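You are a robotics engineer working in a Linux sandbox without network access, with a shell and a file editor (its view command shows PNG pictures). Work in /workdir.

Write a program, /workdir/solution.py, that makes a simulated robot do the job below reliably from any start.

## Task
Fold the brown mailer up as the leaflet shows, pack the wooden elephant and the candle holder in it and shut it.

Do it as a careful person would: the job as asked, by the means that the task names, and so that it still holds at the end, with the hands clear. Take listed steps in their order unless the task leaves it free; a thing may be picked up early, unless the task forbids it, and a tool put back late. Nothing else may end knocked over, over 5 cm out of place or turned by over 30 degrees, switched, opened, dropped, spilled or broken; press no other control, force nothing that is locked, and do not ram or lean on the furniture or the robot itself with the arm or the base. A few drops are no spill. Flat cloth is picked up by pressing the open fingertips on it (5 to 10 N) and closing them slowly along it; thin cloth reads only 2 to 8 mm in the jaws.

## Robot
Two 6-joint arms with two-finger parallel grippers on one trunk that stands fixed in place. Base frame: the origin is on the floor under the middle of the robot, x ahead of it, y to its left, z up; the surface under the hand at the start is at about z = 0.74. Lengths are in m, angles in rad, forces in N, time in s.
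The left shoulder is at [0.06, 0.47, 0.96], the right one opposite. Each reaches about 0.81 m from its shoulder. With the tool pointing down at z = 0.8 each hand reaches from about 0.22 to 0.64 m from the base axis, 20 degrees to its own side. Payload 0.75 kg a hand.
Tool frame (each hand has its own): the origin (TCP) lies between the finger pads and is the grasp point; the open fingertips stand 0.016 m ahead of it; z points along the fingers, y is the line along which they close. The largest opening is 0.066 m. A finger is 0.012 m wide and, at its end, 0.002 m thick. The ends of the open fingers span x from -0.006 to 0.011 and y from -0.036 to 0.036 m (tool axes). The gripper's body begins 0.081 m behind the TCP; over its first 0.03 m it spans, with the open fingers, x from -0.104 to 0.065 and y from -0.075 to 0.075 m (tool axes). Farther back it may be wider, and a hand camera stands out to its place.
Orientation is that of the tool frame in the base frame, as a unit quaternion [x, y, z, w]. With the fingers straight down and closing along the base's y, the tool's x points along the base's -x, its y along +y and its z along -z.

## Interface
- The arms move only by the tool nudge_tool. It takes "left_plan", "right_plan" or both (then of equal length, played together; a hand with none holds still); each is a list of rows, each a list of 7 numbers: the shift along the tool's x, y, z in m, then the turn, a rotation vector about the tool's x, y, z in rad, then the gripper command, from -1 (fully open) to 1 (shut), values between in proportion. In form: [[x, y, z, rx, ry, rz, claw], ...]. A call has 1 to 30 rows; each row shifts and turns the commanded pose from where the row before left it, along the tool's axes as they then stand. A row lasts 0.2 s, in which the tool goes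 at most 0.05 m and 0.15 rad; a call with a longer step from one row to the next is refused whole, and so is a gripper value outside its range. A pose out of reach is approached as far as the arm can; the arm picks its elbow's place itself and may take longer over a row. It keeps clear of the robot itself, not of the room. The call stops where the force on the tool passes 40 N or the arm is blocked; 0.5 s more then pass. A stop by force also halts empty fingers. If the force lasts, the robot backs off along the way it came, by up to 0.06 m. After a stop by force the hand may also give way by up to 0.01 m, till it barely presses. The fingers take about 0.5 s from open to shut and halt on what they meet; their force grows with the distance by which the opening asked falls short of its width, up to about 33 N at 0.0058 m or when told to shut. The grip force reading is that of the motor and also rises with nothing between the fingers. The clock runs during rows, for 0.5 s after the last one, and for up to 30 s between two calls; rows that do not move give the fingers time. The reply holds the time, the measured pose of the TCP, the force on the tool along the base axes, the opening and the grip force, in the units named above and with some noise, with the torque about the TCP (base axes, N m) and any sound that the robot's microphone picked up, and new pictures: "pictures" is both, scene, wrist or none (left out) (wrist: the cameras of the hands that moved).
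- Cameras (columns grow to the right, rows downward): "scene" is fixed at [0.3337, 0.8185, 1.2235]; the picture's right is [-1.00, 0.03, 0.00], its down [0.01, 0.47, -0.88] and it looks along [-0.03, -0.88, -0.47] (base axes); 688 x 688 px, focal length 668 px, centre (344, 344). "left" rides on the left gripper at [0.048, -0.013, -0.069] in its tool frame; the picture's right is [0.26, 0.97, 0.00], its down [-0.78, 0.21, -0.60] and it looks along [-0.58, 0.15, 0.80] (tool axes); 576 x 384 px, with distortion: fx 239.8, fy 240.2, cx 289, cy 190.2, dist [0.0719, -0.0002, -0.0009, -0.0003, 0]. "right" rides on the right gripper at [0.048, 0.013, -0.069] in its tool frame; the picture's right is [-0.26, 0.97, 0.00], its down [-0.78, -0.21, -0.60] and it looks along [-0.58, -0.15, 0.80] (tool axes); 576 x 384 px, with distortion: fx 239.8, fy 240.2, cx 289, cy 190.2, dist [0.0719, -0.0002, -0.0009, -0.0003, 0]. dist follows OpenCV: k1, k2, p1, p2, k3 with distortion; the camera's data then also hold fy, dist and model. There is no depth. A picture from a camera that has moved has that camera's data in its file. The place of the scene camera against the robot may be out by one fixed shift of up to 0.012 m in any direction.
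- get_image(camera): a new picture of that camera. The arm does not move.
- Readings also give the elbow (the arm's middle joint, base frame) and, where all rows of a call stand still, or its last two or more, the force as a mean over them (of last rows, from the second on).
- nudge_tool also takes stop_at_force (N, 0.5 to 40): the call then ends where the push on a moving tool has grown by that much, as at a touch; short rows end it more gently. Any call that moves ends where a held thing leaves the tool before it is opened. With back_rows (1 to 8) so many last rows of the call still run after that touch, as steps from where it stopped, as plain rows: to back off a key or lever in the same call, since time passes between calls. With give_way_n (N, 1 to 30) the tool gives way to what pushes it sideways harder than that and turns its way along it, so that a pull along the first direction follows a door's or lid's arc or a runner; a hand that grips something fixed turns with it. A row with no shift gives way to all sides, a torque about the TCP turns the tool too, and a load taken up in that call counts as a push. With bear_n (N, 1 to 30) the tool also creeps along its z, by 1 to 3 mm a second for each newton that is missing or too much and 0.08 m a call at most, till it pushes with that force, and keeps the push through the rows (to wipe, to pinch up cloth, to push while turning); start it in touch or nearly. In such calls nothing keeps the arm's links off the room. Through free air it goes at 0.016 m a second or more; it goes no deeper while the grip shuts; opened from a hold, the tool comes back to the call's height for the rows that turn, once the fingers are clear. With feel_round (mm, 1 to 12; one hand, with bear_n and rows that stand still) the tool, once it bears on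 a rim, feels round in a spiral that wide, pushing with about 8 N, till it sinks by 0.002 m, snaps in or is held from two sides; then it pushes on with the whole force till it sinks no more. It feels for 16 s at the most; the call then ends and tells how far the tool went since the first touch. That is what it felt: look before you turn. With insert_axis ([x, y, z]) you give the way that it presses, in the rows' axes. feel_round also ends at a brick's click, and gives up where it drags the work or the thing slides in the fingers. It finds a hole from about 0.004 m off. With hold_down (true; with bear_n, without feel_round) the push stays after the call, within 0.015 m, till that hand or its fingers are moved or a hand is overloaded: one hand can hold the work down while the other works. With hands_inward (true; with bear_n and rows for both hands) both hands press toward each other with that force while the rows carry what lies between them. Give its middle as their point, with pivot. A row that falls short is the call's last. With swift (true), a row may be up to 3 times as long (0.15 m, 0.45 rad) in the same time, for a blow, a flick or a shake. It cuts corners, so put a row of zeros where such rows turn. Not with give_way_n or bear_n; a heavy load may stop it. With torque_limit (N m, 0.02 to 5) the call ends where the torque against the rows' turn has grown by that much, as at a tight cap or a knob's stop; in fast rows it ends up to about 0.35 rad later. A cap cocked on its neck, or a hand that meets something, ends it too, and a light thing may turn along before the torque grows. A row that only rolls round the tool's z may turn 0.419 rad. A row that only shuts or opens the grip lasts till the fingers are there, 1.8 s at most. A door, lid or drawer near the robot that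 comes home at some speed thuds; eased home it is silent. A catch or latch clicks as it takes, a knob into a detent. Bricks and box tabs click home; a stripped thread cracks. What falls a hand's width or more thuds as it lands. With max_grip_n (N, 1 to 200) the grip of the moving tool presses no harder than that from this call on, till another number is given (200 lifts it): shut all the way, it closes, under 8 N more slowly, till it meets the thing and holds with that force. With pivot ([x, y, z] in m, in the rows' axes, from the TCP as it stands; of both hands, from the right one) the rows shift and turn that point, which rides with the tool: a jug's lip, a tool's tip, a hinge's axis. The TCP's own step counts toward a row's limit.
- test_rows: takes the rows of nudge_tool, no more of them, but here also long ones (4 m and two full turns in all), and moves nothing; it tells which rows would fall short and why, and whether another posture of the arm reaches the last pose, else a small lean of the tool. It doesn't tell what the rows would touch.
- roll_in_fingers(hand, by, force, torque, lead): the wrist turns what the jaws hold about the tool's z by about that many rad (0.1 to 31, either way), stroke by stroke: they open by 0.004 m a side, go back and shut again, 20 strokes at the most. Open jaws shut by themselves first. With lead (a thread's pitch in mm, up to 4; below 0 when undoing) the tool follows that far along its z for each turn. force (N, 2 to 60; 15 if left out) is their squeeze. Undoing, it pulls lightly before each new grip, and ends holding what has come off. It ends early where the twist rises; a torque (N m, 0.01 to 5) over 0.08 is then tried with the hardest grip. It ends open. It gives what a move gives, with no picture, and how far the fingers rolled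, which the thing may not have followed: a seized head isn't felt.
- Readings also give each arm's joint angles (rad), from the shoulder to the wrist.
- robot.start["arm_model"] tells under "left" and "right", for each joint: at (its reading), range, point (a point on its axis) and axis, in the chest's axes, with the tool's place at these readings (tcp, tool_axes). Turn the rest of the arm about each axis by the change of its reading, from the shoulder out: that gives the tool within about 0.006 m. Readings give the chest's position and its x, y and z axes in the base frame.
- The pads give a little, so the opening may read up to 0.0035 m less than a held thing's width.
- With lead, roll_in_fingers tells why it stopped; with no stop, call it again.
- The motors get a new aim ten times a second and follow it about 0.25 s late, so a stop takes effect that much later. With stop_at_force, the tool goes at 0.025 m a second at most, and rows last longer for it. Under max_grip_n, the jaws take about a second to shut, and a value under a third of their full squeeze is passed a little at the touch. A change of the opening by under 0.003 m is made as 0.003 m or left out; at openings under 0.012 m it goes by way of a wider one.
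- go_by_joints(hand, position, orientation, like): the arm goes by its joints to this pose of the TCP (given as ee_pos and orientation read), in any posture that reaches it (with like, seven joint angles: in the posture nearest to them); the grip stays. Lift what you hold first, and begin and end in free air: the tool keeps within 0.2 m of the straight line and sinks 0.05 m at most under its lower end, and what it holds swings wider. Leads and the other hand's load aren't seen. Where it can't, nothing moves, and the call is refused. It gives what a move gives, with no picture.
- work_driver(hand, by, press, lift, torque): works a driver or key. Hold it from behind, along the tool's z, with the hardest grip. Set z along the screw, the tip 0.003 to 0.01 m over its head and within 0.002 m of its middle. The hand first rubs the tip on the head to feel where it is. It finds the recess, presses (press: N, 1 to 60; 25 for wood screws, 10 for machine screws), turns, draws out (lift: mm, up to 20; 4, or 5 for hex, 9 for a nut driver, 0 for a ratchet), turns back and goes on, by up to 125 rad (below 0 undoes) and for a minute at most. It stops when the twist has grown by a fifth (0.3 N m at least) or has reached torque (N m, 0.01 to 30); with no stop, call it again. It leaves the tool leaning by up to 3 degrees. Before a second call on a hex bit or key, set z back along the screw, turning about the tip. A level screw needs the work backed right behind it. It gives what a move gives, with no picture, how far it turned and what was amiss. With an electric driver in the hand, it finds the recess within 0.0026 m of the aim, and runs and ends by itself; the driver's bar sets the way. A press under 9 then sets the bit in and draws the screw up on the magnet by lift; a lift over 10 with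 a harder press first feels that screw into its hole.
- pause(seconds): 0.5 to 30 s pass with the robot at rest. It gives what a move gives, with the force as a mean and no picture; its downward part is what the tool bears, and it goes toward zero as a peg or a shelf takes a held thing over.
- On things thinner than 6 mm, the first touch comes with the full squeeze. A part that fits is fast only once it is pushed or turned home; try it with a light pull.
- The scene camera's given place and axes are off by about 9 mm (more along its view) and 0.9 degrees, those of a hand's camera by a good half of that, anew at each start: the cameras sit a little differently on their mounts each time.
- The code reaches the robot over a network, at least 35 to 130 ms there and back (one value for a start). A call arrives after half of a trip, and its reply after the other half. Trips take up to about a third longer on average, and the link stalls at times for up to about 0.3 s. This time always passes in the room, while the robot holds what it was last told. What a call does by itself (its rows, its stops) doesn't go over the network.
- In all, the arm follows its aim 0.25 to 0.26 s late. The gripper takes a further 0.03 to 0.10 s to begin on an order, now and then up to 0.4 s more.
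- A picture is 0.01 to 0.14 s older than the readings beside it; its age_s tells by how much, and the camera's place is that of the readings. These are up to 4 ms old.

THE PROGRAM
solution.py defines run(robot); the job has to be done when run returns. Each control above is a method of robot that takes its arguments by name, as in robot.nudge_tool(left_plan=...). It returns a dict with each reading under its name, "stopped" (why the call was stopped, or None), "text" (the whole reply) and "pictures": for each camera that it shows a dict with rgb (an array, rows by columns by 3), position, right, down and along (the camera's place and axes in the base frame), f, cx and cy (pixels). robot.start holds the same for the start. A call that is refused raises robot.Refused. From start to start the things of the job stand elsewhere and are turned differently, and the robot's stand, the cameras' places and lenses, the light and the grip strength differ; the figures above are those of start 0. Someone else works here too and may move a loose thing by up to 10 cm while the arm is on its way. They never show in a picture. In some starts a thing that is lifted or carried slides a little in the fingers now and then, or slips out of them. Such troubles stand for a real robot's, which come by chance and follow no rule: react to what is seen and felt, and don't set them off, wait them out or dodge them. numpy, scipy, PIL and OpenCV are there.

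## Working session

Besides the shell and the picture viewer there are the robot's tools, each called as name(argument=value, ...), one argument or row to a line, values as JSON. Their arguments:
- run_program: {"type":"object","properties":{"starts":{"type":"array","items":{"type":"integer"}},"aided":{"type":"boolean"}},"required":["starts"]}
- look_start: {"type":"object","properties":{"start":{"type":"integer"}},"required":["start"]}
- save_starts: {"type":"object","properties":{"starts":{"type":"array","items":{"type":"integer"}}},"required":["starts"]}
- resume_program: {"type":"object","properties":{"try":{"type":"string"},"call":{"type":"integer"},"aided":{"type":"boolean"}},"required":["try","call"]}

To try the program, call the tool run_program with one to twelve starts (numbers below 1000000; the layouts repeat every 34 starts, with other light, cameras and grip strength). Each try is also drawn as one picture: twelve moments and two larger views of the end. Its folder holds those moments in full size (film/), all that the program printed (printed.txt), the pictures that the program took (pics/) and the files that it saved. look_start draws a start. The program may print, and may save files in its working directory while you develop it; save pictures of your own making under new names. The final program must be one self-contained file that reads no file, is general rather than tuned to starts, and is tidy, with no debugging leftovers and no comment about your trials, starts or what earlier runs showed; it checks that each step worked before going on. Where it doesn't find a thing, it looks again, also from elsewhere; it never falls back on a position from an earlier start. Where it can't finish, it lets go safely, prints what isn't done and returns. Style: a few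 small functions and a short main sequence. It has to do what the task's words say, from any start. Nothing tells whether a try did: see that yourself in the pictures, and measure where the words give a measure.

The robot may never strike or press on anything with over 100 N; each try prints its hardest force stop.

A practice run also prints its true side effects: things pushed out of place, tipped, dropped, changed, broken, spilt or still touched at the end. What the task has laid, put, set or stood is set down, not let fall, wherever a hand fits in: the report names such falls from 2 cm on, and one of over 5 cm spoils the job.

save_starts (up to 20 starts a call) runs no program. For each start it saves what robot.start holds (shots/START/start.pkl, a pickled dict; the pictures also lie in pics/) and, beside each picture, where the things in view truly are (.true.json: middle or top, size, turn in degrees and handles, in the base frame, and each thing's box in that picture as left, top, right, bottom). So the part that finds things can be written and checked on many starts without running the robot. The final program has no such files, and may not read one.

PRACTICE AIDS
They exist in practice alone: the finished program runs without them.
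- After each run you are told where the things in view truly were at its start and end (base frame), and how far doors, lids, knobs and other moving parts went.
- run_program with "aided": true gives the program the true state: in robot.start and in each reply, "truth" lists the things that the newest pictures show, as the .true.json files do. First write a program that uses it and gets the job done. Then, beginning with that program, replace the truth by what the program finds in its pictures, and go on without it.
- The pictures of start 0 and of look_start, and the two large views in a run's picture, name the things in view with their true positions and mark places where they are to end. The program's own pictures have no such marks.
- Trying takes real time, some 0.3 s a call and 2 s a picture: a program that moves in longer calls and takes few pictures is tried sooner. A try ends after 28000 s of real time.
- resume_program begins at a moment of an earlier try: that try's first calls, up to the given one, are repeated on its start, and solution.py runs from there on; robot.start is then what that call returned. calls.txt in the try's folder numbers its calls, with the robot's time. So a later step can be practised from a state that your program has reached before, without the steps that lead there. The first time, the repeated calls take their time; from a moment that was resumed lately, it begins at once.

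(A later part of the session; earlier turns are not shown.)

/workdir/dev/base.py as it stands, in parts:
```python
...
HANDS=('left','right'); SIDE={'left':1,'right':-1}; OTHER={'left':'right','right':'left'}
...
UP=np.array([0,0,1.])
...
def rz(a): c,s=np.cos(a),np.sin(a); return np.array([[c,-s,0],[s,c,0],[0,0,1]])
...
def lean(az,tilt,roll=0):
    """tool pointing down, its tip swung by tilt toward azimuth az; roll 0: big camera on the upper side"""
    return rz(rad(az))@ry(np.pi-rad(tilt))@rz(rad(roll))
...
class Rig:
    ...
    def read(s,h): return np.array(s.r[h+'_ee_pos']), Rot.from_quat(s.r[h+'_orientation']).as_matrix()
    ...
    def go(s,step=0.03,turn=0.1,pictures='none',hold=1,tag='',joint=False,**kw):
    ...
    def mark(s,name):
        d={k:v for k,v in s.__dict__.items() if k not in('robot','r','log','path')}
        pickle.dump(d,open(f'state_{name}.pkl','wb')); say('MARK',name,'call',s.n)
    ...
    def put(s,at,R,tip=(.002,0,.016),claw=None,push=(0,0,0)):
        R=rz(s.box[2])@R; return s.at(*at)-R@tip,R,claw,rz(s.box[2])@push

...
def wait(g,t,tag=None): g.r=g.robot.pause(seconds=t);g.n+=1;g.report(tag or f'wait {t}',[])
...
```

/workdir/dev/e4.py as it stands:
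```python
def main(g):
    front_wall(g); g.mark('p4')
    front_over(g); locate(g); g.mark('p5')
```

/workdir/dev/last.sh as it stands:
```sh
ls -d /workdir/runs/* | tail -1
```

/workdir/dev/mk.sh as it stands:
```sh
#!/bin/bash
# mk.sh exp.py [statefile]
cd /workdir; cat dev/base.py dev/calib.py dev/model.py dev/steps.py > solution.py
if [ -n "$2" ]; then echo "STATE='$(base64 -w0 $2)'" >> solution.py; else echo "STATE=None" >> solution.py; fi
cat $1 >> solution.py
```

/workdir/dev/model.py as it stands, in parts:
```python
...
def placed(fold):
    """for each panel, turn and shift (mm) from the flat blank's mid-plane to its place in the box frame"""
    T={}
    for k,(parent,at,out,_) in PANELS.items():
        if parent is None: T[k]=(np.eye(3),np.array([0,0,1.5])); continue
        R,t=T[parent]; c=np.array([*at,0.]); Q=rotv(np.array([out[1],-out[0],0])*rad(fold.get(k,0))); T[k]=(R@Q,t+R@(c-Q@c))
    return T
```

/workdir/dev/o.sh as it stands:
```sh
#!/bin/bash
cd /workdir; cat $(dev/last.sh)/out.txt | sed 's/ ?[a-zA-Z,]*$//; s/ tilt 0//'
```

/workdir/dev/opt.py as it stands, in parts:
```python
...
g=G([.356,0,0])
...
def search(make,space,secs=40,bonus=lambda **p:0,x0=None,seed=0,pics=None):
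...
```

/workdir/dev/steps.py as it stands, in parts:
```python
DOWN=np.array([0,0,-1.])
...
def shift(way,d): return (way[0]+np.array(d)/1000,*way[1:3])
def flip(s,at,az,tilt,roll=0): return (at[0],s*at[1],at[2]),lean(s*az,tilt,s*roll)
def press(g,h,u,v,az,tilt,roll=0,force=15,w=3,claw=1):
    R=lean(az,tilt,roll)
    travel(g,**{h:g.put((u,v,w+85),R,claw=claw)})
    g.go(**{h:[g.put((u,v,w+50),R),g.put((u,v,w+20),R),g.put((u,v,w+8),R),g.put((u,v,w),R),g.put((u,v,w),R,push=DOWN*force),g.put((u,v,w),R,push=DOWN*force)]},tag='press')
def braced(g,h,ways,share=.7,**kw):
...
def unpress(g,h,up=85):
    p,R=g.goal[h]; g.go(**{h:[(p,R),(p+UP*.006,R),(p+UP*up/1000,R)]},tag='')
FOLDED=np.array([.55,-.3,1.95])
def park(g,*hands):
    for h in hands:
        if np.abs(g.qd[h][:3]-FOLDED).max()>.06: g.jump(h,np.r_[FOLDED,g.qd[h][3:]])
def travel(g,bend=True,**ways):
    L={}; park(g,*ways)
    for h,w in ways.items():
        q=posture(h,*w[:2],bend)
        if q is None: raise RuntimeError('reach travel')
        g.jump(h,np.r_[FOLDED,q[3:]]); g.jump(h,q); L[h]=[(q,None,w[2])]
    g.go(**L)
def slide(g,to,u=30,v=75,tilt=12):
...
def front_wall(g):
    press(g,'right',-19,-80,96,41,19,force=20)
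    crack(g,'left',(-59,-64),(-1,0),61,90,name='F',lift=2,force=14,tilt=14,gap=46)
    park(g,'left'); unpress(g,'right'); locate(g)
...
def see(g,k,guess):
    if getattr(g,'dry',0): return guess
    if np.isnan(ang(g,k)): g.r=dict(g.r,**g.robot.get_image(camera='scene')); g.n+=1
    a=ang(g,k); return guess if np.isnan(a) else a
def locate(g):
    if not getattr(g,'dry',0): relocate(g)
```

```bash
cd /workdir; cat dev/model.py dev/check.py dev/dry.py dev/opt.py; cat /tmp/o3.py; cat dev/calib.py
```

```text
def mirrored(half): return half+[(u,-v) for u,v in half[::-1]]
PANELS={'base':(None,None,None,mirrored([(-59,93.3),(59,93.3)])),
 'F':('base',(-59,0),(-1,0),mirrored([(-111,0),(-113,7),(-120,11),(-120,90),(-59,90)])),
 'B':('base',(59,0),(1,0),mirrored([(59,90),(120,90)])),
 'lid':('B',(120,0),(1,0),mirrored([(120,82),(234.6,82)])),
 'tk':('lid',(234.6,0),(1,0),mirrored([(234.6,77),(266,77),(281.5,72.5),(288,62),(290,52)]))}
for k,s in(('l',1),('r',-1)):
    flip=lambda P,a=1:[(a*u,s*v) for u,v in P][::a*s]
    ear=[(62,90),(62,144),(101,144),(116,120),(118.5,90)]
    PANELS.update({k+'fe':('F',(0,90*s),(0,s),flip(ear,-1)),k+'be':('B',(0,90*s),(0,s),flip(ear)),
      k+'o':('base',(0,93.3*s),(0,s),flip([(-60,93.3),(-60,154.3),(60,154.3),(60,93.3)])),
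      k+'t':(k+'o',(0,154.3*s),(0,s),flip([(-58,154.3),(-58,161.1),(58,161.1),(58,154.3)])),
      k+'i':(k+'t',(0,161.1*s),(0,s),flip([(-57,161.1),(-53,220.5),(53,220.5),(57,161.1)])),
      k+'w':('lid',(0,82*s),(0,s),flip([(122.5,82),(122.5,86),(128.5,100),(141,114),(156,126),(170,133),(210,133),(228,82)]))})
def placed(fold):
    """for each panel, turn and shift (mm) from the flat blank's mid-plane to its place in the box frame"""
    T={}
    for k,(parent,at,out,_) in PANELS.items():
        if parent is None: T[k]=(np.eye(3),np.array([0,0,1.5])); continue
        R,t=T[parent]; c=np.array([*at,0.]); Q=rotv(np.array([out[1],-out[0],0])*rad(fold.get(k,0))); T[k]=(R@Q,t+R@(c-Q@c))
    return T
from scipy.spatial import cKDTree
def boxpts(x0,x1,y0,y1,z0,z1,d=7):
    a=[np.linspace(l,h,max(2,int((h-l)/d)+1)) for l,h in((x0,x1),(y0,y1),(z0,z1))];P=np.stack(np.meshgrid(*a,indexing='ij'),-1).reshape(-1,3)
    return P[(np.isclose(P,[x0,y0,z0])|np.isclose(P,[x1,y1,z1])).any(1)]
def fingerpts():
    S=np.array([(16,-4,9,0,2),(-34,-21,15,4,22),(-54,-28,29,6,27),(-81,-22,30,8,27)]);P=[]
    for z in np.r_[np.arange(16,-30,-3),np.arange(-30,-82,-5)]:
        x0,x1,y0,y1=[np.interp(-z,-S[:,0],S[:,i]) for i in(1,2,3,4)];P.append(boxpts(x0,x1,y0,y1,z,z,4))
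    P=np.unique(np.vstack(P),axis=0);return P
FING=fingerpts()
PARTS={'rail':boxpts(-22,30,-77,77,-108,-81),'bigcam':boxpts(-115,-62,-22,22,-150,-100),'neck':boxpts(-62,-30,-10,10,-140,-115),'wrist':boxpts(-40,20,-30,30,-200,-108)}
def handpts(h,q,claw,f=None):
    p,R,pts,ax=fk(h,q,True);o=33*(1-claw)/2;s=-SIDE[h]
    L=dict(PARTS,cam=boxpts(40,68,13*s-14,13*s+14,-95,-66));F=np.vstack([FING+[0,o,0],(FING+[0,o,0])*[1,-1,1]])
    L['tip']=F[F[:,2]>4];L['finger']=F[F[:,2]<=4]
    W={k:p*1000+v@R.T for k,v in L.items()}
    e,w=pts[2]*1000,pts[4]*1000;d=unit(w-e);a=unit(np.cross(d,UP));b=np.cross(d,a)
    W['arm']=np.array([e+(w-e)*t+30*(a*np.cos(c)+b*np.sin(c)) for t in np.linspace(0,1.05,25) for c in np.arange(0,6.2,.6)])
    return W
def paneldist(P,poly):
    poly=np.array(poly,float);a=poly;b=np.roll(poly,-1,0);d=b-a;r=P[:,None,:2]-a
    t=np.clip((r*d).sum(2)/((d*d).sum(1)+1e-9),0,1);e=np.linalg.norm(r-t[...,None]*d,axis=2).min(1)
    cr=((a[:,1]>P[:,1:2])!=(b[:,1]>P[:,1:2]))&(P[:,0:1]<a[:,0]+d[:,0]*(P[:,1:2]-a[:,1])/(d[:,1]+1e-9));e[cr.sum(1)%2==1]=0
    return np.hypot(e,np.maximum(abs(P[:,2])-1.5,0))
def draw(W,T,box,tag):
    ims=[]
    for M in(np.array([[0,-1,0],[-1,0,0]]),np.array([[0,-1,0],[0,0,-1]]),np.array([[1,0,0],[0,0,-1]])):
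        im=np.full((330,400,3),255,np.uint8);o=np.array([200,165 if M[1,0] else 300]);px=lambda P:(P@M.T*.75+o).astype(np.int32)
        for h,c in(('left',(0,0,200)),('right',(200,0,0))):
            P=px((np.vstack(list(W[h].values()))-[box[0]*1000,box[1]*1000,740])@rz(box[2]));P=P[(P>=0).all(1)&(P<[400,330]).all(1)];im[P[:,1],P[:,0]]=c
        for k,(R,t) in T.items(): cv2.polylines(im,[px(np.c_[PANELS[k][3],np.zeros(len(PANELS[k][3]))]@R.T+t)],True,(0,110,0),1)
        x=175-box[0]*1000;cv2.polylines(im,[px(np.array([(x-200,300,90),(x,300,90),(x,-300,90),(x,-300,50),(x-200,-300,50)]))],False,(90,90,90))
        ims.append(im)
    im=np.hstack(ims);cv2.putText(im,tag,(3,14),0,.5,(0,0,0));return im
prev={};shots=[];want=sys.argv[1:];last={}
for n,(tag,paths,box,fold) in enumerate(f.frames):
    m=max(map(len,paths.values()));worst={}
    key=tag.split()[0] if tag else ''
    for i in sorted(set([*range(0,m,2),m-1])):
        fo=fold[min(len(fold)-1,int(round((i+1)/m*len(fold)-1)))] if isinstance(fold,list) else {k:prev.get(k,0)+(fold[k]-prev.get(k,0))*(i+1)/m for k in fold}
        T=placed(fo);W={h:handpts(h,*paths[h][min(i,len(paths[h])-1)]) for h in HANDS}
        def note(k,d,lim):
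            if d<lim and d<worst.get(k,(99,))[0]: worst[k]=(d,i)
        for h in HANDS:
            q=paths[h][min(i,len(paths[h])-1)][0];note(f'{h[0]}.limit',np.degrees(margin(q)),6);note(f'{h[0]}.elbow',np.degrees(q[2]-BEND),22)
            w=paths[h][min(i,len(paths[h])-1)]
            if len(w)>2 and np.any(w[2]):
                for part,P in handpts(h,q+jac(h,q)[:3].T@w[2]/GAIN,w[1]).items(): note(f'{h[0]}.{part}/cmdplat',np.hypot(np.maximum(P[:,0]-175,0),np.maximum(P[:,2]-830,0)).min(),10)
            for part,P in W[h].items():
                if part!='tip': note(f'{h[0]}.{part}/table',P[:,2].min()-740,2 if part=='finger' else 10)
                note(f'{h[0]}.{part}/platform',np.hypot(np.maximum(P[:,0]-175,0),np.maximum(P[:,2]-830,0)).min(),10)
                note(f'{h[0]}.{part}/leaflet',(560+np.maximum(P[:,2]-740,0)*.4-P[:,0])[P[:,2]<960].min(initial=99),0)
                if part=='tip': continue
                B=(P-[box[0]*1000,box[1]*1000,740])@rz(box[2])
                if np.abs(B).max(1).min()>300: continue
                for k,(R,t) in T.items():
                    L=(B-t)@R;L=L[abs(L[:,2])<12]
                    if len(L): note(f'{h[0]}.{part}/{k}',paneldist(L,PANELS[k][3]).min(),1.5 if part=='finger' else 8)
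        note('hands',cKDTree(np.vstack(list(W['left'].values()))).query(np.vstack(list(W['right'].values())),distance_upper_bound=30)[0].min(),20)
    prev=fo
    old,last=last,worst;worst={k:v for k,v in worst.items() if k not in old or v[0]<old[k][0]-1}
    if worst: print(n,tag,f'({m})',' '.join(f'{k}={d:.0f}@{i}' for k,(d,i) in worst.items()))
    if 'q' in want: print('   ',n,tag,*[paths[h][-1][0].round(1) for h in HANDS])
    if str(n) in want or tag in want: shots.append(draw(W,T,box,f'{n} {tag}'))
if shots: cv2.imwrite('/workdir/pics/a.png',np.vstack(shots))
import sys,os,pickle,numpy as np
os.makedirs('/tmp/dry',exist_ok=True);src=open('/workdir/solution.py').read();os.chdir('/tmp/dry')
M={};exec(compile(src,'solution.py','exec'),M);globals().update(M)
class Fake:
    Refused=KeyboardInterrupt
    def __init__(s): s.start=pickle.load(open('/workdir/shots/5/start.pkl','rb'));s.g=None;s.frames=[]
    def reply(s):
        g=s.g;r=dict(stopped=None,text='',time=0,pictures={})
        for h in HANDS:
            q=g.qd[h]-g.off[h] if h in g.qd else reach(h,*g.goal[h],g.qc[h])-g.off[h];p,R=fk(h,q)
            r.update({h+'_ee_pos':p,h+'_orientation':Rot.from_matrix(R).as_quat(),h+'_joint angles':np.insert(q,2,0),h+'_wrist_force':[0,0,0],h+'_grip_width':.033*(1-g.claw[h])})
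        return r
    def nudge_tool(s,**kw): return s.reply()
    pause=get_image=nudge_tool
    def go_by_joints(s,hand,like,**kw):
        s.g.qd[hand]=np.delete(like,2)+s.g.off[hand];return s.reply()
f=Fake();g=Rig(f);f.g=g
if STATE: g.restore(STATE);g.r=f.reply()
g.dry=True
rep=g.report
def report(tag,hands):
    f.frames.append((tag,{h:list(g.path[h]) if h in g.path and h in hands else [(g.q(h)+g.off[h],g.claw[h])] for h in HANDS},g.box.copy(),dict(getattr(g,'fold',{}))));rep(tag,hands)
g.report=report
try: main(g)
except RuntimeError as e: print('FAIL',e)
pickle.dump(f.frames,open('/tmp/dry/frames.pkl','wb'));print('calls',g.n)
if os.path.exists('/workdir/dev/check.py'): exec(open('/workdir/dev/check.py').read())
# static clearance search: exec this, then search(frames, {name:(lo,hi)})
NOOUT=1
for _f in('base','model','steps'): exec(open(f'/workdir/dev/{_f}.py').read())
_c=open('/workdir/dev/check.py').read();exec(_c[:_c.index('prev={}')])
class G(Rig):
    def __init__(s,box): s.box=np.array(box,float)
g=G([.356,0,0])
def score(frames,verbose=False,pics=None):
    worst={};q={};ims=[]
    def note(k,d,i):
        if d<worst.get(k,(99,))[0]: worst[k]=(d,i)
    for i,(ways,fold,touch) in enumerate(frames):
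        W={};T=placed(fold)
        for h in HANDS:
            if h not in ways: W[h]=handpts(h,np.r_[FOLDED,0,1.4,0],1);continue
            w=ways[h];a=reach(h,*w[:2],q[h]) if h in q else posture(h,*w[:2],ways.get('bend'+h[0],True))
            if a is None: return -99-i
            if h in q: note(h[0]+'.swing',(1.5-abs(a-q[h])[3])*30,i)
            q[h]=a;W[h]=handpts(h,a,w[2]);note(h[0]+'.limit',np.degrees(margin(a))*1.5,i);note(h[0]+'.elbow',np.degrees(a[2]-BEND)-15,i)
            note(h[0]+'.sing',abs(a[4])*30+8*(abs(a[3])<.3),i)
            for part,P in W[h].items():
                if part not in('tip','finger'): note(f'{h[0]}.{part}/table',P[:,2].min()-740,i)
                if part=='finger': note(f'{h[0]}.{part}/table',(P[:,2].min()-740)*5+8,i)
                note(f'{h[0]}.{part}/platform',np.hypot(np.maximum(P[:,0]-175,0),np.maximum(P[:,2]-830,0)).min(),i)
                note(f'{h[0]}.{part}/leaflet',(575+np.maximum(P[:,2]-740,0)*.4-P[:,0])[P[:,2]<960].min(initial=99),i)
                B=(P-[g.box[0]*1000,g.box[1]*1000,740])@rz(g.box[2])
                for k,(R,t) in T.items():
                    if part in('tip','finger') and (h[0]+'.'+k in touch or abs(R[2,2]-1)<1e-6 and t[2]<2): continue
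                    L=(B-t)@R;pp=np.array(PANELS[k][3]);L=L[(abs(L[:,2])<25)&(L[:,:2]>pp.min(0)-25).all(1)&(L[:,:2]<pp.max(0)+25).all(1)]
                    if len(L): d=paneldist(L,pp);note(f'{h[0]}.{part}/{k}',d.min()*(2 if part in('tip','finger') else 1)-(d<4).sum()**.5,i)
        if all(h in ways for h in HANDS):
            A,B=[np.vstack(list(W[h].values())) for h in HANDS];d=cKDTree(A).query(B,distance_upper_bound=40)[0];note('hands',min(d.min(),40)-5-(d<10).sum()**.5,i)
        if pics and i in pics: ims.append(draw(W,T,g.box,str(i)))
    if ims: cv2.imwrite('/workdir/pics/a.png',np.vstack(ims))
    v=sorted(worst.items(),key=lambda x:x[1][0])
    if verbose: print('  ',' '.join(f'{k}={d:.0f}@{i}' for k,(d,i) in v[:7]),*[x.round(1) for x in q.values()])
    d=np.array([x[1][0] for x in v]);return -3*np.log(np.exp(-d/3).sum())
def search(make,space,secs=40,bonus=lambda **p:0,x0=None,seed=0,pics=None):
    rng=np.random.default_rng(seed);K=list(space);lo,hi=np.array([space[k] for k in K],float).T;t0=time.time();pool=[]
    def f(x): p=dict(zip(K,x));return score(make(**p))+bonus(**p)
    if x0: x=np.array([x0[k] for k in K],float);pool.append((f(x),x))
    while time.time()-t0<secs:
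        u=(time.time()-t0)/secs
        if u<.3 and not x0: x=rng.uniform(lo,hi)
        else: x=np.clip(pool[int(rng.integers(0,min(len(pool),max(1,int(8*(1-u))))))][1]+rng.normal(size=len(K))*(hi-lo)*.15*(1.1-u)*(rng.random(len(K))<.5),lo,hi)
        pool.append((f(x),x));pool.sort(key=lambda a:-a[0])
    p=dict(zip(K,pool[0][1].round()));print(len(pool),round(pool[0][0],1),{k:int(v) for k,v in p.items()});score(make(**p),True,pics);return p
exec(open('/workdir/dev/opt.py').read())
g.box[0]=.40
def make2(hu,hv,tilt,v,t1,t2,roll,gap):
    F=[]
    for a in(12,45,90,120,148):
        r=np.interp(a,[45,100],[58,50]);R=lean(0,np.interp(a,[45,148],[t1,t2]),90*np.sign(roll))
        F.append(({'left':g.put((-59-r*np.cos(rad(a)),v,r*np.sin(rad(a))-4*(a<60)),R,pad(roll,gap/1000),1-gap/33),'right':g.put((hu,hv,3),lean(90,tilt,0),claw=-1)},dict(B=84,lid=5,lw=16,F=a),['l.F']))
    return F
search(make2,dict(hu=(0,25),hv=(-180,-140),tilt=(5,45),v=(-60,60),t1=(12,22),t2=(5,35),roll=(80,90),gap=(30,66)),60,lambda v,hv,t1,**k:-v*.08+hv*.05+t1*.2)
HALF=np.array([(-120,11),(-120,90),(-118.5,92),(-116,120),(-101,144),(-62,144),(-60,146),(-60,154.3),(-57,161),(-53,220.5),(53,220.5),(57,161),(60,154.3),(60,146),(62,144),(101,144),(116,120),(118.5,92),(122.5,86),(128.5,100),(141,114),(156,126),(170,133),(210,133),(228,82),(234.6,82),(236,77),(266,77),(281.5,72.5),(288,62),(290,52),(290,0)])/1000
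def samples(half=HALF,gap=0.005):
    P=[];N=[]
    for s in(1,-1):
        h=half*[1,s]
        for i,(a,b) in enumerate(zip(h[:-1],h[1:])):
            L=np.linalg.norm(b-a)
            if L<0.012: continue
            d=(b-a)/L
            for t in np.arange(0.003,L-0.002,gap): P.append(a+d*t);N.append(np.array([-d[1],d[0]])*s)
    return np.c_[P,np.zeros(len(P))],np.c_[N,np.zeros(len(P))]
def project(cam,C,Rc,X):
    x=(X-C)@Rc; z=np.maximum(x[:,2],1e-3); a,b=x[:,0]/z,x[:,1]/z
    if 'dist' in cam:
        k1,k2,p1,p2,k3=cam['dist']; r=np.minimum(a*a+b*b,9); g=1+k1*r+k2*r*r+k3*r**3
        a,b=a*g+2*p1*a*b+p2*(r+2*a*a),b*g+p1*(r+2*b*b)+2*p2*a*b
    return np.c_[cam['cx']-.5+cam['f']*a,cam['cy']-.5+cam.get('fy',cam['f'])*b]
def campose(cam): return np.array(cam['position']),Rot.from_matrix(np.column_stack([cam['right'],cam['down'],cam['along']])).as_matrix()
def fit_flat(cam,box,C0,R0,wide=1.):
    rgb=cam['rgb'].astype('f'); L=np.log(rgb[...,2]+rgb[...,1]*.3+10); dark=cv2.morphologyEx((rgb.max(2)<0.42*np.percentile(rgb.max(2),70)).astype('u1'),cv2.MORPH_OPEN,np.ones((7,7)))
    bad=cv2.dilate(dark,np.ones((9,9)))
    P,N=samples(); P=P@rz(box[2]).T+[box[0],box[1],0.743]; N=N@rz(box[2]).T
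    P[:,2]-=0.003*(((C0-P)*N).sum(1)>0)
    pose=lambda x:(C0+x[:3],rotv(x[3:])@R0)
    G=cv2.GaussianBlur(L,(0,0),3);gx=cv2.Sobel(G,-1,1,0)/8*(1-bad);gy=cv2.Sobel(G,-1,0,1)/8*(1-bad)
    def score(x):
        C,R=pose(x);a=project(cam,C,R,P);n=project(cam,C,R,P+N*.001)-a;n/=np.linalg.norm(n,axis=1)[:,None]+1e-9
        v=map_coordinates(gx,a.T[::-1],order=0)*n[:,0]+map_coordinates(gy,a.T[::-1],order=0)*n[:,1];return np.clip(v,-.03,.03).sum()
    rng=np.random.default_rng(0);x=np.zeros(6);best=score(x)
    for sc in[1]*int(1200*wide)+[.4]*400+[.15]*200:
        y=x*(sc<1)+rng.normal(size=6)*sc*wide*np.array([.005,.005,.005,.035,.035,.025]);v=score(y)
        if v>best:x,best=y,v
    for W,sig in((10,1.5),(6,1.2),(4,1),(3,.8),(2.5,.8)):
        G=cv2.GaussianBlur(L,(0,0),sig)
        C,R=pose(x);a=project(cam,C,R,P);t=project(cam,C,R,P+np.cross(UP,N)*.001)-a;n=np.c_[t[:,1],-t[:,0]];n/=np.linalg.norm(n,axis=1)[:,None]+1e-9
        n*=np.sign(((project(cam,C,R,P+N*.001)-a)*n).sum(1))[:,None]
        ts=np.arange(-W-1,W+1.01,.25);S=a[:,None]+ts[None,:,None]*n[:,None];co=[S[...,1],S[...,0]]
        v=map_coordinates(G,co,order=1,mode='nearest');d=v[:,8:]-v[:,:-8];k=d.argmax(1)
        ok=(map_coordinates(bad,co,order=0,cval=1).max(1)==0)&(d.max(1)>.06)&(k>0)&(k<d.shape[1]-1)&(((P-C)@R)[:,2]>.03)
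        e=a+ts[k+4][:,None]*n
        f=lambda x:np.r_[((project(cam,*pose(x),P[ok])-e[ok])*n[ok]).sum(1),x[:3]/.03,x[3:]/.2]
        r=least_squares(f,x,loss='cauchy',f_scale=max(.4,W/6),x_scale=[.001]*3+[.005]*3);x=r.x
    cov=np.linalg.inv(r.jac.T@r.jac+np.eye(6))+np.diag([.0006]*3+[.002]*3)**2
    return pose(x),ok.sum(),np.median(np.abs(r.fun[:-6])),np.linalg.cholesky(np.linalg.inv(cov)).T
def camera_pose(h,q,off,mount,eye):
    p,R=fk(h,q+off); return p+R@(eye[0]+mount[:3]),R@rotv(mount[3:])@eye[1]
def solve_cal(g,views,box0):
    def f(x):
        o=[]
        for h,q,eye,(C,R),W,box in views:
            k=3+12*HANDS.index(h); Cm,Rm=camera_pose(h,q,x[k:k+6],x[k+6:k+12],eye)
            T=rz(x[2]-box[2]); Cw=T@(C-[box[0],box[1],0])+[x[0],x[1],0]
            o.append(W@np.r_[Cm-Cw,logr(Rm@(T@R).T)])
        return np.r_[np.ravel(o),(x[:3]-box0)/[.03,.03,.1],x[3:]/np.tile([.025,.015,.015,.04,.04,.04,.004,.004,.004,.007,.007,.007],2)]
    r=least_squares(f,np.r_[box0,np.zeros(24)],loss='soft_l1',f_scale=2); x=r.x
    g.box=x[:3].copy()
    for i,h in enumerate(HANDS): g.off[h]=x[3+12*i:9+12*i]; g.mount[h]=x[9+12*i:15+12*i]
    return np.sqrt((r.fun[:-27].reshape(-1,6)**2).mean(1))
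def calibrate(g):
    m=truth(g.r)['brown mailer']; g.box=np.array([*m['centre'][:2],rad(m['yaw']+90)]); box0=g.box.copy(); c=np.r_[g.box[:2],TABLE]
    g.park={h:(np.array([0.28,0.36*SIDE[h],1.0]),lean(-SIDE[h]*30,0)) for h in HANDS}
    g.go(**g.park,pictures='scene'); views=[]
    for h in HANDS:
        s=SIDE[h]
        for (dx,dy,z,az,tilt,roll) in [(0,.1,.18,0,-20,0),(0,.1,.12,-60,-15,0),(-.03,.16,.10,-90,30,0),(-.0,.14,.12,-90,35,70),(0.05,.12,.12,-90,30,-70),(0.08,.10,.15,-120,0,0),(0.0,.0,.10,-60,10,0)]:
            r=g.go(**{h:(c+[dx,dy*s,z],lean(az*s,tilt,roll*s))},pictures='wrist',hold=2,tag='cal'); cam=r['pictures'][h]
            p,R=g.read(h); C0,R0=campose(cam); eye=(R.T@(C0-p),R.T@R0)
            P,n,med,W=fit_flat(cam,g.box,*camera_pose(h,g.q(h),g.off[h],g.mount[h],eye))
            if n>60 and med<.5: views.append((h,g.q(h),eye,P,W,g.box.copy()))
        g.go(**{h:g.park[h]})
    say('cal',solve_cal(g,views,box0).round(1),g.box,box0,*[(np.degrees(g.off[h]).round(1),(g.mount[h]*1000).round(1)) for h in HANDS])
    for h in HANDS: g.goal[h]=g.pose(h)
    g.mark('cal')
```

View /workdir/start0/pics/000_scene.png

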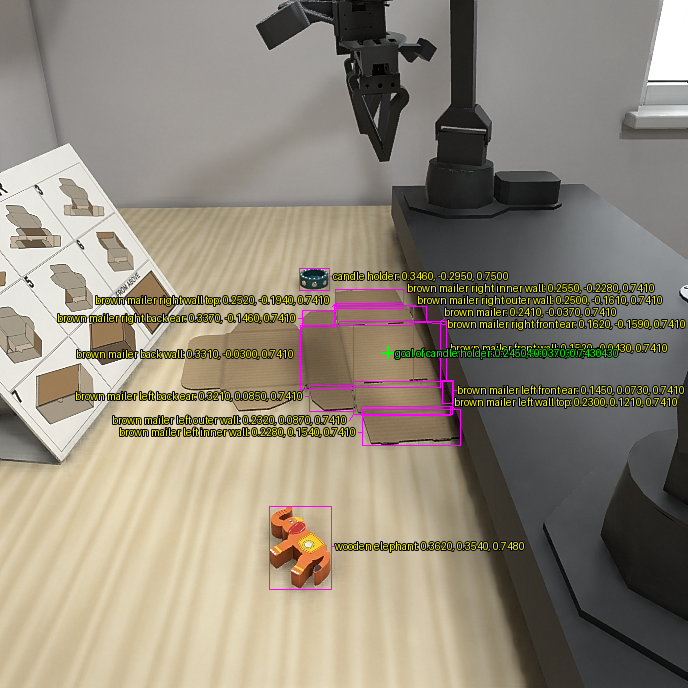

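```bash
cd /workdir; python - <<'E'
s=open('dev/steps.py').read()
s=s.replace('''def press(g,h,u,v,az,tilt,roll=0,force=15,w=3,claw=1):
    R=lean(az,tilt,roll)
    travel(g,**{h:g.put((u,v,w+85),R,claw=claw)})
    g.go(**{h:[g.put((u,v,w+50),R),g.put((u,v,w+20),R),g.put((u,v,w+8),R),g.put((u,v,w),R),g.put((u,v,w),R,push=DOWN*force),g.put((u,v,w),R,push=DOWN*force)]},tag='press')''',
'''def press(g,h,u,v,az,tilt,roll=0,force=15,w=3,claw=1,off=(0,0)):
    R=lean(az,tilt,roll); P=lambda d,f=0:g.put(np.array([u,v,w+d])+np.array([*off,0])*max(0,d-8)/77,R,claw=claw,push=DOWN*f); g.exit=getattr(g,'exit',{}); g.exit[h]=[P(0),P(8),P(30),P(85)]
    travel(g,**{h:P(85)})
    g.go(**{h:[P(50),P(20),P(8),P(0),P(0,force),P(0,force)]},tag='press')''')
s=s.replace('''    p,R=g.goal[h]; g.go(**{h:[(p,R),(p+UP*.006,R),(p+UP*up/1000,R)]},tag='')''','''    g.go(**{h:g.exit[h]},tag='')''')
s=s.replace("press(g,'right',-19,-80,96,41,19,force=20)","press(g,'right',-19,-80,96,41,19,force=20,off=(0,-60))")
open('dev/steps.py','w').write(s)
E
dev/mk.sh dev/e4.py runs/030_start5/state_p3.pkl; python dev/dry.py
```

```text
calls 133
7 edge (9) l.rail/platform=3@2 l.rail/cmdplat=5@4
8 crack (23) hands=18@22
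20 up (18) l.rail/platform=3@2
```

resume_program(
  try="030_start5",
  call=106,
  aided=true,
)

```text
start 5: the program ran to its end; ended at 319 s after 27 calls; force stops 0; side effects: none; picture: runs/036_start5/film.png
truly, at the start (base frame, m): brown mailer middle [0.315, -0.041, 0.741], turned -87.0 degrees; wooden elephant middle [0.385, 0.263, 0.748], turned -159.0 degrees; brown mailer inside top [0.319, -0.04, 0.743], turned -87.0 degrees; candle holder middle [0.342, -0.339, 0.75], turned -90.0 degrees; brown mailer right inner wall middle [0.325, -0.231, 0.741], turned to 0.0 degrees (shut 90.0, open 0.0); brown mailer right wall top middle [0.323, -0.198, 0.741], turned to 0.0 degrees (shut 90.0, open 0.0); brown mailer right back ear middle [0.409, -0.152, 0.741], turned to 0.0 degrees (shut 90.0, open 0.0); brown mailer right outer wall middle [0.321, -0.164, 0.741], turned to -0.0 degrees (shut 90.0, open 0.0); brown mailer right lid wing middle [0.498, -0.136, 0.741], turned to 0.0 degrees (shut 90.0, open 0.0); brown mailer right front ear middle [0.233, -0.161, 0.741], turned to -0.0 degrees (shut 90.0, open 0.0); brown mailer left outer wall middle [0.308, 0.083, 0.741], turned to -0.0 degrees (shut 90.0, open 0.0); brown mailer left wall top middle [0.306, 0.117, 0.741], turned to 0.0 degrees (shut 90.0, open 0.0); brown mailer left front ear middle [0.22, 0.071, 0.741], turned to -0.0 degrees (shut 90.0, open 0.0); brown mailer left inner wall middle [0.304, 0.15, 0.741], turned to 0.0 degrees (shut 90.0, open 0.0); brown mailer back wall middle [0.404, -0.036, 0.741], turned to -0.0 degrees (shut 90.0, open 0.0); brown mailer left back ear middle [0.397, 0.08, 0.741], turned to 0.0 degrees (shut 90.0, open 0.0)
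truly, at the end (base frame, m): brown mailer middle [0.416, 0.001, 0.741], turned -99.0 degrees; wooden elephant middle [0.265, 0.448, 0.748], turned -160.0 degrees; brown mailer inside top [0.42, 0.0, 0.743], turned -99.0 degrees; candle holder middle [0.264, -0.451, 0.75], turned -90.0 degrees; brown mailer tuck flap middle [0.502, -0.013, 0.942], turned to 0.1 degrees (shut 90.0, open 0.0); brown mailer right lid wing middle [0.475, -0.115, 0.86], turned to 0.1 degrees (shut 90.0, open 0.0); brown mailer left lid wing middle [0.501, 0.091, 0.86], turned to 20.7 degrees (shut 90.0, open 0.0); brown mailer lid middle [0.492, -0.012, 0.859], turned to 3.8 degrees (shut 90.0, open 0.0); brown mailer left inner wall middle [0.448, 0.19, 0.742], turned to -0.0 degrees (shut 90.0, open 0.0); brown mailer left front ear middle [0.372, 0.126, 0.77], turned to -0.4 degrees (shut 90.0, open 0.0); brown mailer left wall top middle [0.442, 0.157, 0.742], turned to 0.2 degrees (shut 90.0, open 0.0); brown mailer left outer wall middle [0.437, 0.123, 0.742], turned to 0.0 degrees (shut 90.0, open 0.0); brown mailer left back ear middle [0.499, 0.105, 0.77], turned to -1.1 degrees (shut 90.0, open 0.0); brown mailer right back ear middle [0.461, -0.124, 0.77], turned to -1.0 degrees (shut 90.0, open 0.0); brown mailer front wall middle [0.353, 0.012, 0.771], turned to 79.2 degrees (shut 90.0, open 0.0); brown mailer right wall top middle [0.391, -0.155, 0.742], turned to -0.3 degrees (shut 90.0, open 0.0)
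truly, parts that move: brown mailer right inner wall turns from 90 (shut) to 0 (open) degrees: 0 at the start, 0 to 0.5 on the way, 0.3 at the end; brown mailer right wall top turns from 90 (shut) to 0 (open) degrees: 0 at the start, -0.3 to 0.6 on the way, -0.3 at the end; brown mailer right back ear turns from 90 (shut) to 0 (open) degrees: 0 at the start, -1.1 to 0 on the way, -1 at the end; brown mailer right outer wall turns from 90 (shut) to 0 (open) degrees: -0 at the start, -0.2 to 0.1 on the way, 0 at the end; brown mailer right lid wing turns from 90 (shut) to 0 (open) degrees: 0 at the start, 0 to 0.1 on the way, 0.1 at the end; brown mailer right front ear turns from 90 (shut) to 0 (open) degrees: -0 at the start, -0.4 to 0.2 on the way, -0.4 at the end; brown mailer left outer wall turns from 90 (shut) to 0 (open) degrees: -0 at the start, -0 to -0 on the way, 0 at the end; brown mailer left wall top turns from 90 (shut) to 0 (open) degrees: 0 at the start, 0 to 0.2 on the way, 0.2 at the end
```

```bash
cd /workdir; dev/o.sh
```

```text
#110 press |r e[ 0 -1  3] r1 F[-12 -10  31] w0  || [0.377, 0.002, 0.741] 0 B=81 lid=4
#114 edge |l e[4 1 1] r0 F[-21   2  11] w49 |r e[ 1 -1  3] r1 F[11 -8 27] w0  || [0.378, 0.002, 0.742] 0
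#115 crack |l e[29 15 -1] r2 F[-2  6 -4] w45 |r e[-1  0  3] r1 F[ 4 -7 30] w0  || [0.388, 0.003, 0.741] -2 F=2
#116 cracked |l e[-1  0  3] r0 F[-1  3 -6] w45 |r e[0 0 3] r1 F[-4 -7 32] w0  || 
MARK p4 call 118
#123 press |r e[-1 -1  5] r0 F[-6 -7 31] w66  || [0.389, 0.003, 0.742] -2 lw=21
#127 up |l e[ 4  3 -1] r0 F[-11  14   2] w66 |r e[ 5 -1  5] r1 F[ 0 -3 26] w65  || [0.417, 0.001, 0.741] -9 F=76
#128 over |l e[ 2  2 -3] r1 F[-10  12   6] w66 |r e[ 5 -1  5] r1 F[ 0 -1 23] w65  || F=131
#129 wait 10  || F=134
#130 back |l e[-1  0  3] r0 F[-1  2 -5] w66 |r e[ 5 -1  5] r1 F[-1 -2 26] w65  || [0.417, 0.001, 0.742] -9 F=79
MARK p5 call 133
```

View /workdir/runs/036_start5/film.png

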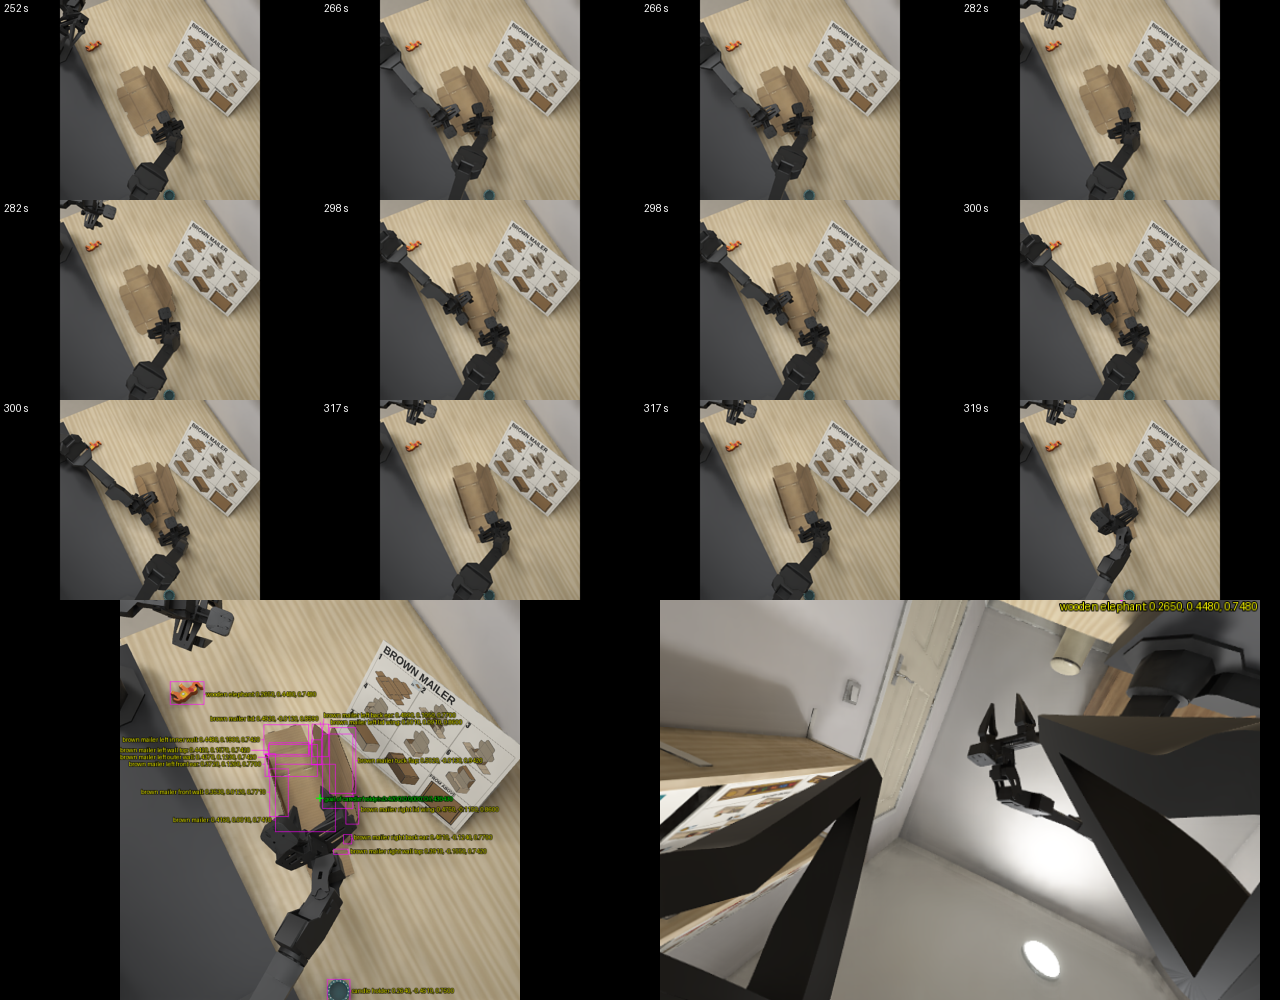

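```bash
cd /workdir; cat >> dev/steps.py <<'E'
def on_panel(fold,k,u,v,n=0):
    R,t=placed(fold)[k]; return R@[u,v,n]+t
def ear_way(g,s,wall,fold,a,az,tilt,roll,r=38,h=24,n=4):
    e=-1 if wall=='F' else 1; k='lr'[s<0]+wall.lower()+'e'
    return g.put(on_panel(dict(fold,**{k:a}),k,e*(59+h),s*(90+r),-n),lean(s*az,tilt,s*roll),claw=1)
E
cat > /tmp/o4.py <<'E'
exec(open('/workdir/dev/opt.py').read())
g.box[0]=.40
import sys
def make(hu,hv,haz,ht,hr,az,tilt,roll,az2,baz,bt,broll,baz2):
    F=[];fo=dict(B=82,F=82,lid=4,lw=21,rfe=88,rbe=88);H=g.put((hu,hv,3),lean(haz,ht,hr),claw=1)
    for a in(-15,45,100,155):
        F.append(({'left':ear_way(g,1,'B',fo,a,np.interp(a,[0,155],[baz,baz2]),bt,broll),'right':H},dict(fo,lbe=max(a,0)),['l.lbe']))
    fo['lbe']=88
    for a in(-15,45,100,155):
        F.append(({'left':ear_way(g,1,'F',fo,a,np.interp(a,[0,155],[az,az2]),tilt,roll),'right':H},dict(fo,lfe=max(a,0)),['l.lfe']))
    return F
search(make,dict(hu=(-25,25),hv=(-40,20),haz=(45,100),ht=(10,45),hr=(-110,110),az=(-120,-60),tilt=(25,65),roll=(-100,100),az2=(-120,-50),baz=(-120,-60),bt=(35,70),broll=(-100,100),baz2=(-120,-50)),120,seed=int(sys.argv[1]),pics=[3,7],x0=dict(hu=-10,hv=-20,haz=75,ht=30,hr=[0,-90][int(sys.argv[1])],az=-90,tilt=50,roll=0,az2=-90,baz=-90,bt=60,broll=0,baz2=-70))
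E
python /tmp/o4.py 0 & python /tmp/o4.py 1; wait
```

```text
561 6.5 {'hu': -22, 'hv': -25, 'haz': 85, 'ht': 16, 'hr': -96, 'az': -62, 'tilt': 56, 'roll': -30, 'az2': -107, 'baz': -103, 'bt': 52, 'broll': -7, 'baz2': -60}
   l.rail/lw=11@3 l.sing=12@3 l.rail/F=12@3 l.bigcam/lw=12@3 l.rail/lfe=13@3 l.cam/lfe=15@3 l.finger/lw=17@3 [ 0.6  0.8  1.8  1.4  0.9 -1.9] [ 0.9  0.8  1.4  0.2  0.7 -2.4]
569 9.0 {'hu': -25, 'hv': -40, 'haz': 65, 'ht': 10, 'hr': -29, 'az': -93, 'tilt': 51, 'roll': 83, 'az2': -102, 'baz': -104, 'bt': 53, 'broll': 95, 'baz2': -61}
   l.sing=13@3 r.cam/rfe=15@0 l.rail/lw=16@2 l.cam/lw=17@7 l.finger/F=17@7 r.cam/F=18@0 l.bigcam/lfe=18@3 [ 0.6  0.7  1.8 -1.7 -0.8 -0.6] [ 0.9  0.8  1.4  0.1  0.8 -0.7]
```

```bash
cd /workdir; cat >> dev/steps.py <<'E'
def hold_base(g,s):
    press(g,'right' if s>0 else 'left',-22,-32*s,65*s,10,-29*s,force=17,off=(0,-20*s))
def ears(g,s):
    h='left' if s>0 else 'right'
    for wall,az in(('B',(-104,-61)),('F',(-93,-102))):
        fo=dict(g.fold,**{wall:see(g,wall,82)}); k='lr'[s<0]+wall.lower()+'e'
        P=lambda a,**kw:ear_way(g,s,wall,fo,a,np.interp(a,[0,155],az),52,90,**kw)
        if wall=='B': travel(g,-1,**{h:shift(P(-20,r=90),(0,0,60))})
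        g.go(**{h:[shift(P(-20,r=90),(0,0,60)),P(-20,r=50),P(-20),P(0)]},tag='at '+k)
        g.go(**{h:[P(a) for a in range(10,101,10)]},tag='in',fold={k:95})
        g.go(**{h:[P(a) for a in range(110,161,10)]},tag='over',fold={k:155},pictures='scene')
        wait(g,6)
        g.go(**{h:[P(a) for a in(140,120,100,85,70)]+[shift(P(70),rz(g.box[2])@(0,s*70,60))]},tag='back',fold={k:88})
    park(g,h)
E
cat > dev/e4.py <<'E'
def main(g):
    g.fold=dict(B=82,F=80,lid=4,lw=21)
    hold_base(g,1); ears(g,1); unpress(g,'right'); park(g,'right'); locate(g)
    hold_base(g,-1); ears(g,-1); locate(g); g.mark('p6')
E
dev/mk.sh dev/e4.py runs/036_start5/state_p5.pkl; python dev/dry.py
```

```text
calls 171
5  (15) l.rail/leaflet=-30@14 l.wrist/leaflet=-1@14 l.cam/leaflet=-37@14 l.finger/leaflet=-19@14
7 at lbe (6) l.rail/leaflet=-33@2 l.wrist/leaflet=-3@2 l.cam/leaflet=-39@2 l.finger/leaflet=-3@2 l.limit=5@4 l.finger/lbe=0@5
8 in (10) l.rail/lw=7@8
12 at lfe (10) l.finger/lfe=0@8
14 over (6) hands=15@5
27 at rbe (6) r.finger/rbe=0@5
32 at rfe (10) r.finger/rfe=0@8
34 over (6) hands=15@5
```

```bash
cd /workdir; cat > dev/e4.py <<'E'
def main(g):
    g.fold=dict(B=82,F=80,lid=4,lw=21)
    slide(g,np.array([.36,0,0]),u=0,v=180,tilt=25); park(g,*HANDS); locate(g); g.mark('p5b')
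    hold_base(g,1); ears(g,1); unpress(g,'right'); park(g,'right'); locate(g)
    hold_base(g,-1); ears(g,-1); locate(g); g.mark('p6')
E
dev/mk.sh dev/e4.py runs/036_start5/state_p5.pkl; python dev/dry.py
```

```text
calls 181
6 slide (8) l.bigcam/lw=1@4
17 at lbe (6) l.finger/lbe=0@5
18 in (10) l.rail/lw=7@8
22 at lfe (10) l.bigcam/platform=0@8 l.finger/lfe=0@8
24 over (6) hands=15@5
37 at rbe (6) r.finger/rbe=0@5
42 at rfe (10) r.bigcam/platform=0@8 r.finger/rfe=0@8
44 over (6) hands=15@5
```

```bash
cd /workdir; sed -i 's/\[.36,0,0\]),u=0,v=180,tilt=25/[.385,0,0]),u=-5,v=190,tilt=35/' dev/e4.py
dev/mk.sh dev/e4.py runs/036_start5/state_p5.pkl; python dev/dry.py
```

```text
calls 181
17 at lbe (6) l.finger/lbe=0@5
18 in (10) l.rail/lw=7@8
22 at lfe (10) l.finger/lfe=0@8
24 over (6) hands=15@5
37 at rbe (6) r.finger/rbe=0@5
42 at rfe (10) r.finger/rfe=0@8
44 over (6) hands=15@5
```

resume_program(
  try="036_start5",
  call=133,
  aided=true,
)

```text
start 5: the program ran to its end; ended at 436 s after 48 calls; force stops 0; side effects: gift box is still touched; picture: runs/037_start5/film.png
truly, at the start (base frame, m): brown mailer middle [0.315, -0.041, 0.741], turned -87.0 degrees; wooden elephant middle [0.385, 0.263, 0.748], turned -159.0 degrees; brown mailer inside top [0.319, -0.04, 0.743], turned -87.0 degrees; candle holder middle [0.342, -0.339, 0.75], turned -90.0 degrees; brown mailer right inner wall middle [0.325, -0.231, 0.741], turned to 0.0 degrees (shut 90.0, open 0.0); brown mailer right wall top middle [0.323, -0.198, 0.741], turned to 0.0 degrees (shut 90.0, open 0.0); brown mailer right back ear middle [0.409, -0.152, 0.741], turned to 0.0 degrees (shut 90.0, open 0.0); brown mailer right outer wall middle [0.321, -0.164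, 0.741], turned to -0.0 degrees (shut 90.0, open 0.0); brown mailer right lid wing middle [0.498, -0.136, 0.741], turned to 0.0 degrees (shut 90.0, open 0.0); brown mailer right front ear middle [0.233, -0.161, 0.741], turned to -0.0 degrees (shut 90.0, open 0.0); brown mailer left outer wall middle [0.308, 0.083, 0.741], turned to -0.0 degrees (shut 90.0, open 0.0); brown mailer left wall top middle [0.306, 0.117, 0.741], turned to 0.0 degrees (shut 90.0, open 0.0); brown mailer left front ear middle [0.22, 0.071, 0.741], turned to -0.0 degrees (shut 90.0, open 0.0); brown mailer left inner wall middle [0.304, 0.15, 0.741], turned to 0.0 degrees (shut 90.0, open 0.0); brown mailer back wall middle [0.404, -0.036, 0.741], turned to -0.0 degrees (shut 90.0, open 0.0); brown mailer left back ear middle [0.397, 0.08, 0.741], turned to 0.0 degrees (shut 90.0, open 0.0)
truly, at the end (base frame, m): brown mailer middle [0.402, 0.005, 0.741], turned -89.0 degrees; wooden elephant middle [0.265, 0.448, 0.748], turned -160.0 degrees; brown mailer inside top [0.406, 0.005, 0.743], turned -89.0 degrees; candle holder middle [0.264, -0.451, 0.75], turned -90.0 degrees; brown mailer front wall middle [0.33, 0.004, 0.769], turned to 63.7 degrees (shut 90.0, open 0.0); brown mailer left front ear middle [0.353, 0.093, 0.779], turned to 91.7 degrees (shut 90.0, open 0.0); brown mailer left back ear middle [0.446, 0.095, 0.778], turned to 89.4 degrees (shut 90.0, open 0.0); brown mailer left outer wall middle [0.401, 0.129, 0.742], turned to 0.0 degrees (shut 90.0, open 0.0); brown mailer back wall middle [0.472, 0.005, 0.77], turned to 69.8 degrees (shut 90.0, open 0.0); brown mailer right front ear middle [0.354, -0.08, 0.779], turned to 101.9 degrees (shut 90.0, open 0.0); brown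 mailer left wall top middle [0.401, 0.163, 0.742], turned to -0.0 degrees (shut 90.0, open 0.0); brown mailer right back ear middle [0.448, -0.089, 0.778], turned to 81.2 degrees (shut 90.0, open 0.0); brown mailer lid middle [0.499, 0.006, 0.854], turned to 3.7 degrees (shut 90.0, open 0.0); brown mailer left inner wall middle [0.4, 0.196, 0.742], turned to 0.0 degrees (shut 90.0, open 0.0); brown mailer right outer wall middle [0.404, -0.119, 0.742], turned to 0.0 degrees (shut 90.0, open 0.0); brown mailer left lid wing middle [0.49, 0.109, 0.857], turned to 20.7 degrees (shut 90.0, open 0.0)
truly, parts that move: brown mailer right inner wall turns from 90 (shut) to 0 (open) degrees: 0 at the start, 0 to 0.5 on the way, 0.1 at the end; brown mailer right wall top turns from 90 (shut) to 0 (open) degrees: 0 at the start, -0.3 to 0.6 on the way, -0.1 at the end; brown mailer right back ear turns from 90 (shut) to 0 (open) degrees: 0 at the start, -1.1 to 139.2 on the way, 81.2 at the end; brown mailer right outer wall turns from 90 (shut) to 0 (open) degrees: -0 at the start, -0.2 to 0.1 on the way, 0 at the end; brown mailer right lid wing turns from 90 (shut) to 0 (open) degrees: 0 at the start, 0 to 29.7 on the way, 12.1 at the end; brown mailer right front ear turns from 90 (shut) to 0 (open) degrees: -0 at the start, -0.4 to 172 on the way, 101.9 at the end; brown mailer left outer wall turns from 90 (shut) to 0 (open) degrees: -0 at the start, -0 to -0 on the way, 0 at the end; brown mailer left wall top turns from 90 (shut) to 0 (open) degrees: 0 at the start, -0.1 to 0.2 on the way, -0 at the end
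```

```bash
cd /workdir; dev/o.sh
```

```text
#139 grab |l e[0 2 2] r0 F[-7  4 19] w0 |r e[1 0 4] r1 F[-6 -6 22] w0  || [0.417, 0.002, 0.742] -9
#140 slide |l e[8 3 3] r1 F[12 -1  3] w0 |r e[3 0 4] r1 F[-3 -1 16] w0  || [0.395, 0.0, 0.742] -4
#141 off |l e[-2  1  0] r0 F[-2  1 -5] w0 |r e[ 1 -1  0] r0 F[-1  0 -6] w0  || [0.395, 0.0, 0.741] -4
MARK p5b call 143
#147 press |r e[ 0 -1  2] r0 F[-5 -8 21] w0  || B=78
#151 at lbe |l e[ 1 -1  2] r0 F[14 -4 -7] w0  || B=81 lbe=10
#152 in |l e[ 0 -1  1] r0 F[ 9 -4 -6] w0  || lbe=97
#153 over |l e[-3  1 -2] r0 F[-7  7  6] w0  || B=68 lbe=150
#154 wait 6  || lbe=152
#155 back |l e[1 1 0] r0 F[ 9 -3 -5] w0  || [0.395, 0.001, 0.741] -4 lbe=89
#156 at lfe |l e[-3  1  0] r0 F[-8  3  4] w0  || lfe=8
#157 in |l e[-2  1 -1] r0 F[-8  6  5] w0  || lfe=96
#158 over |l e[1 1 1] r0 F[ 5 -1  0] w0  || F=68 lfe=154
#159 wait 6  || lfe=156
#160 back |l e[ 1 -1  0] r0 F[ 8 -3 -6] w0  || lfe=92
#167 press |l e[-2  1  0] r0 F[-1  2 25] w0  || 
#171 at rbe |r e[ 0  0 -1] r0 F[10  3 -6] w0  || B=77 rbe=8
#172 in |r e[ 4 -6 -2] r2 F[ 7 -1 -8] w0  || [0.402, 0.005, 0.741] 1 B=91 rbe=80 rw=30
#173 over |r e[-3 -1 -2] r0 F[-6 -7  5] w0  || B=70 rbe=137 rw=12
#174 wait 6  || rbe=139
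#175 back |r e[ 0  0 -1] r0 F[ 7  4 -6] w0  || rbe=81
#176 at rfe |r e[-1 -1 -2] r0 F[-2 -1 -4] w0  || 
#177 in |r e[ 0 -2 -2] r0 F[-6 -7  4] w0  || F=77 rfe=95
#178 over |r e[ 0 -1 -1] r0 F[-2 -4  4] w0  || F=59 rfe=172
#179 wait 6  || 
#180 back |r e[ 0  0 -1] r0 F[ 6  4 -6] w0  || F=64 rfe=102
MARK p6 call 181
```

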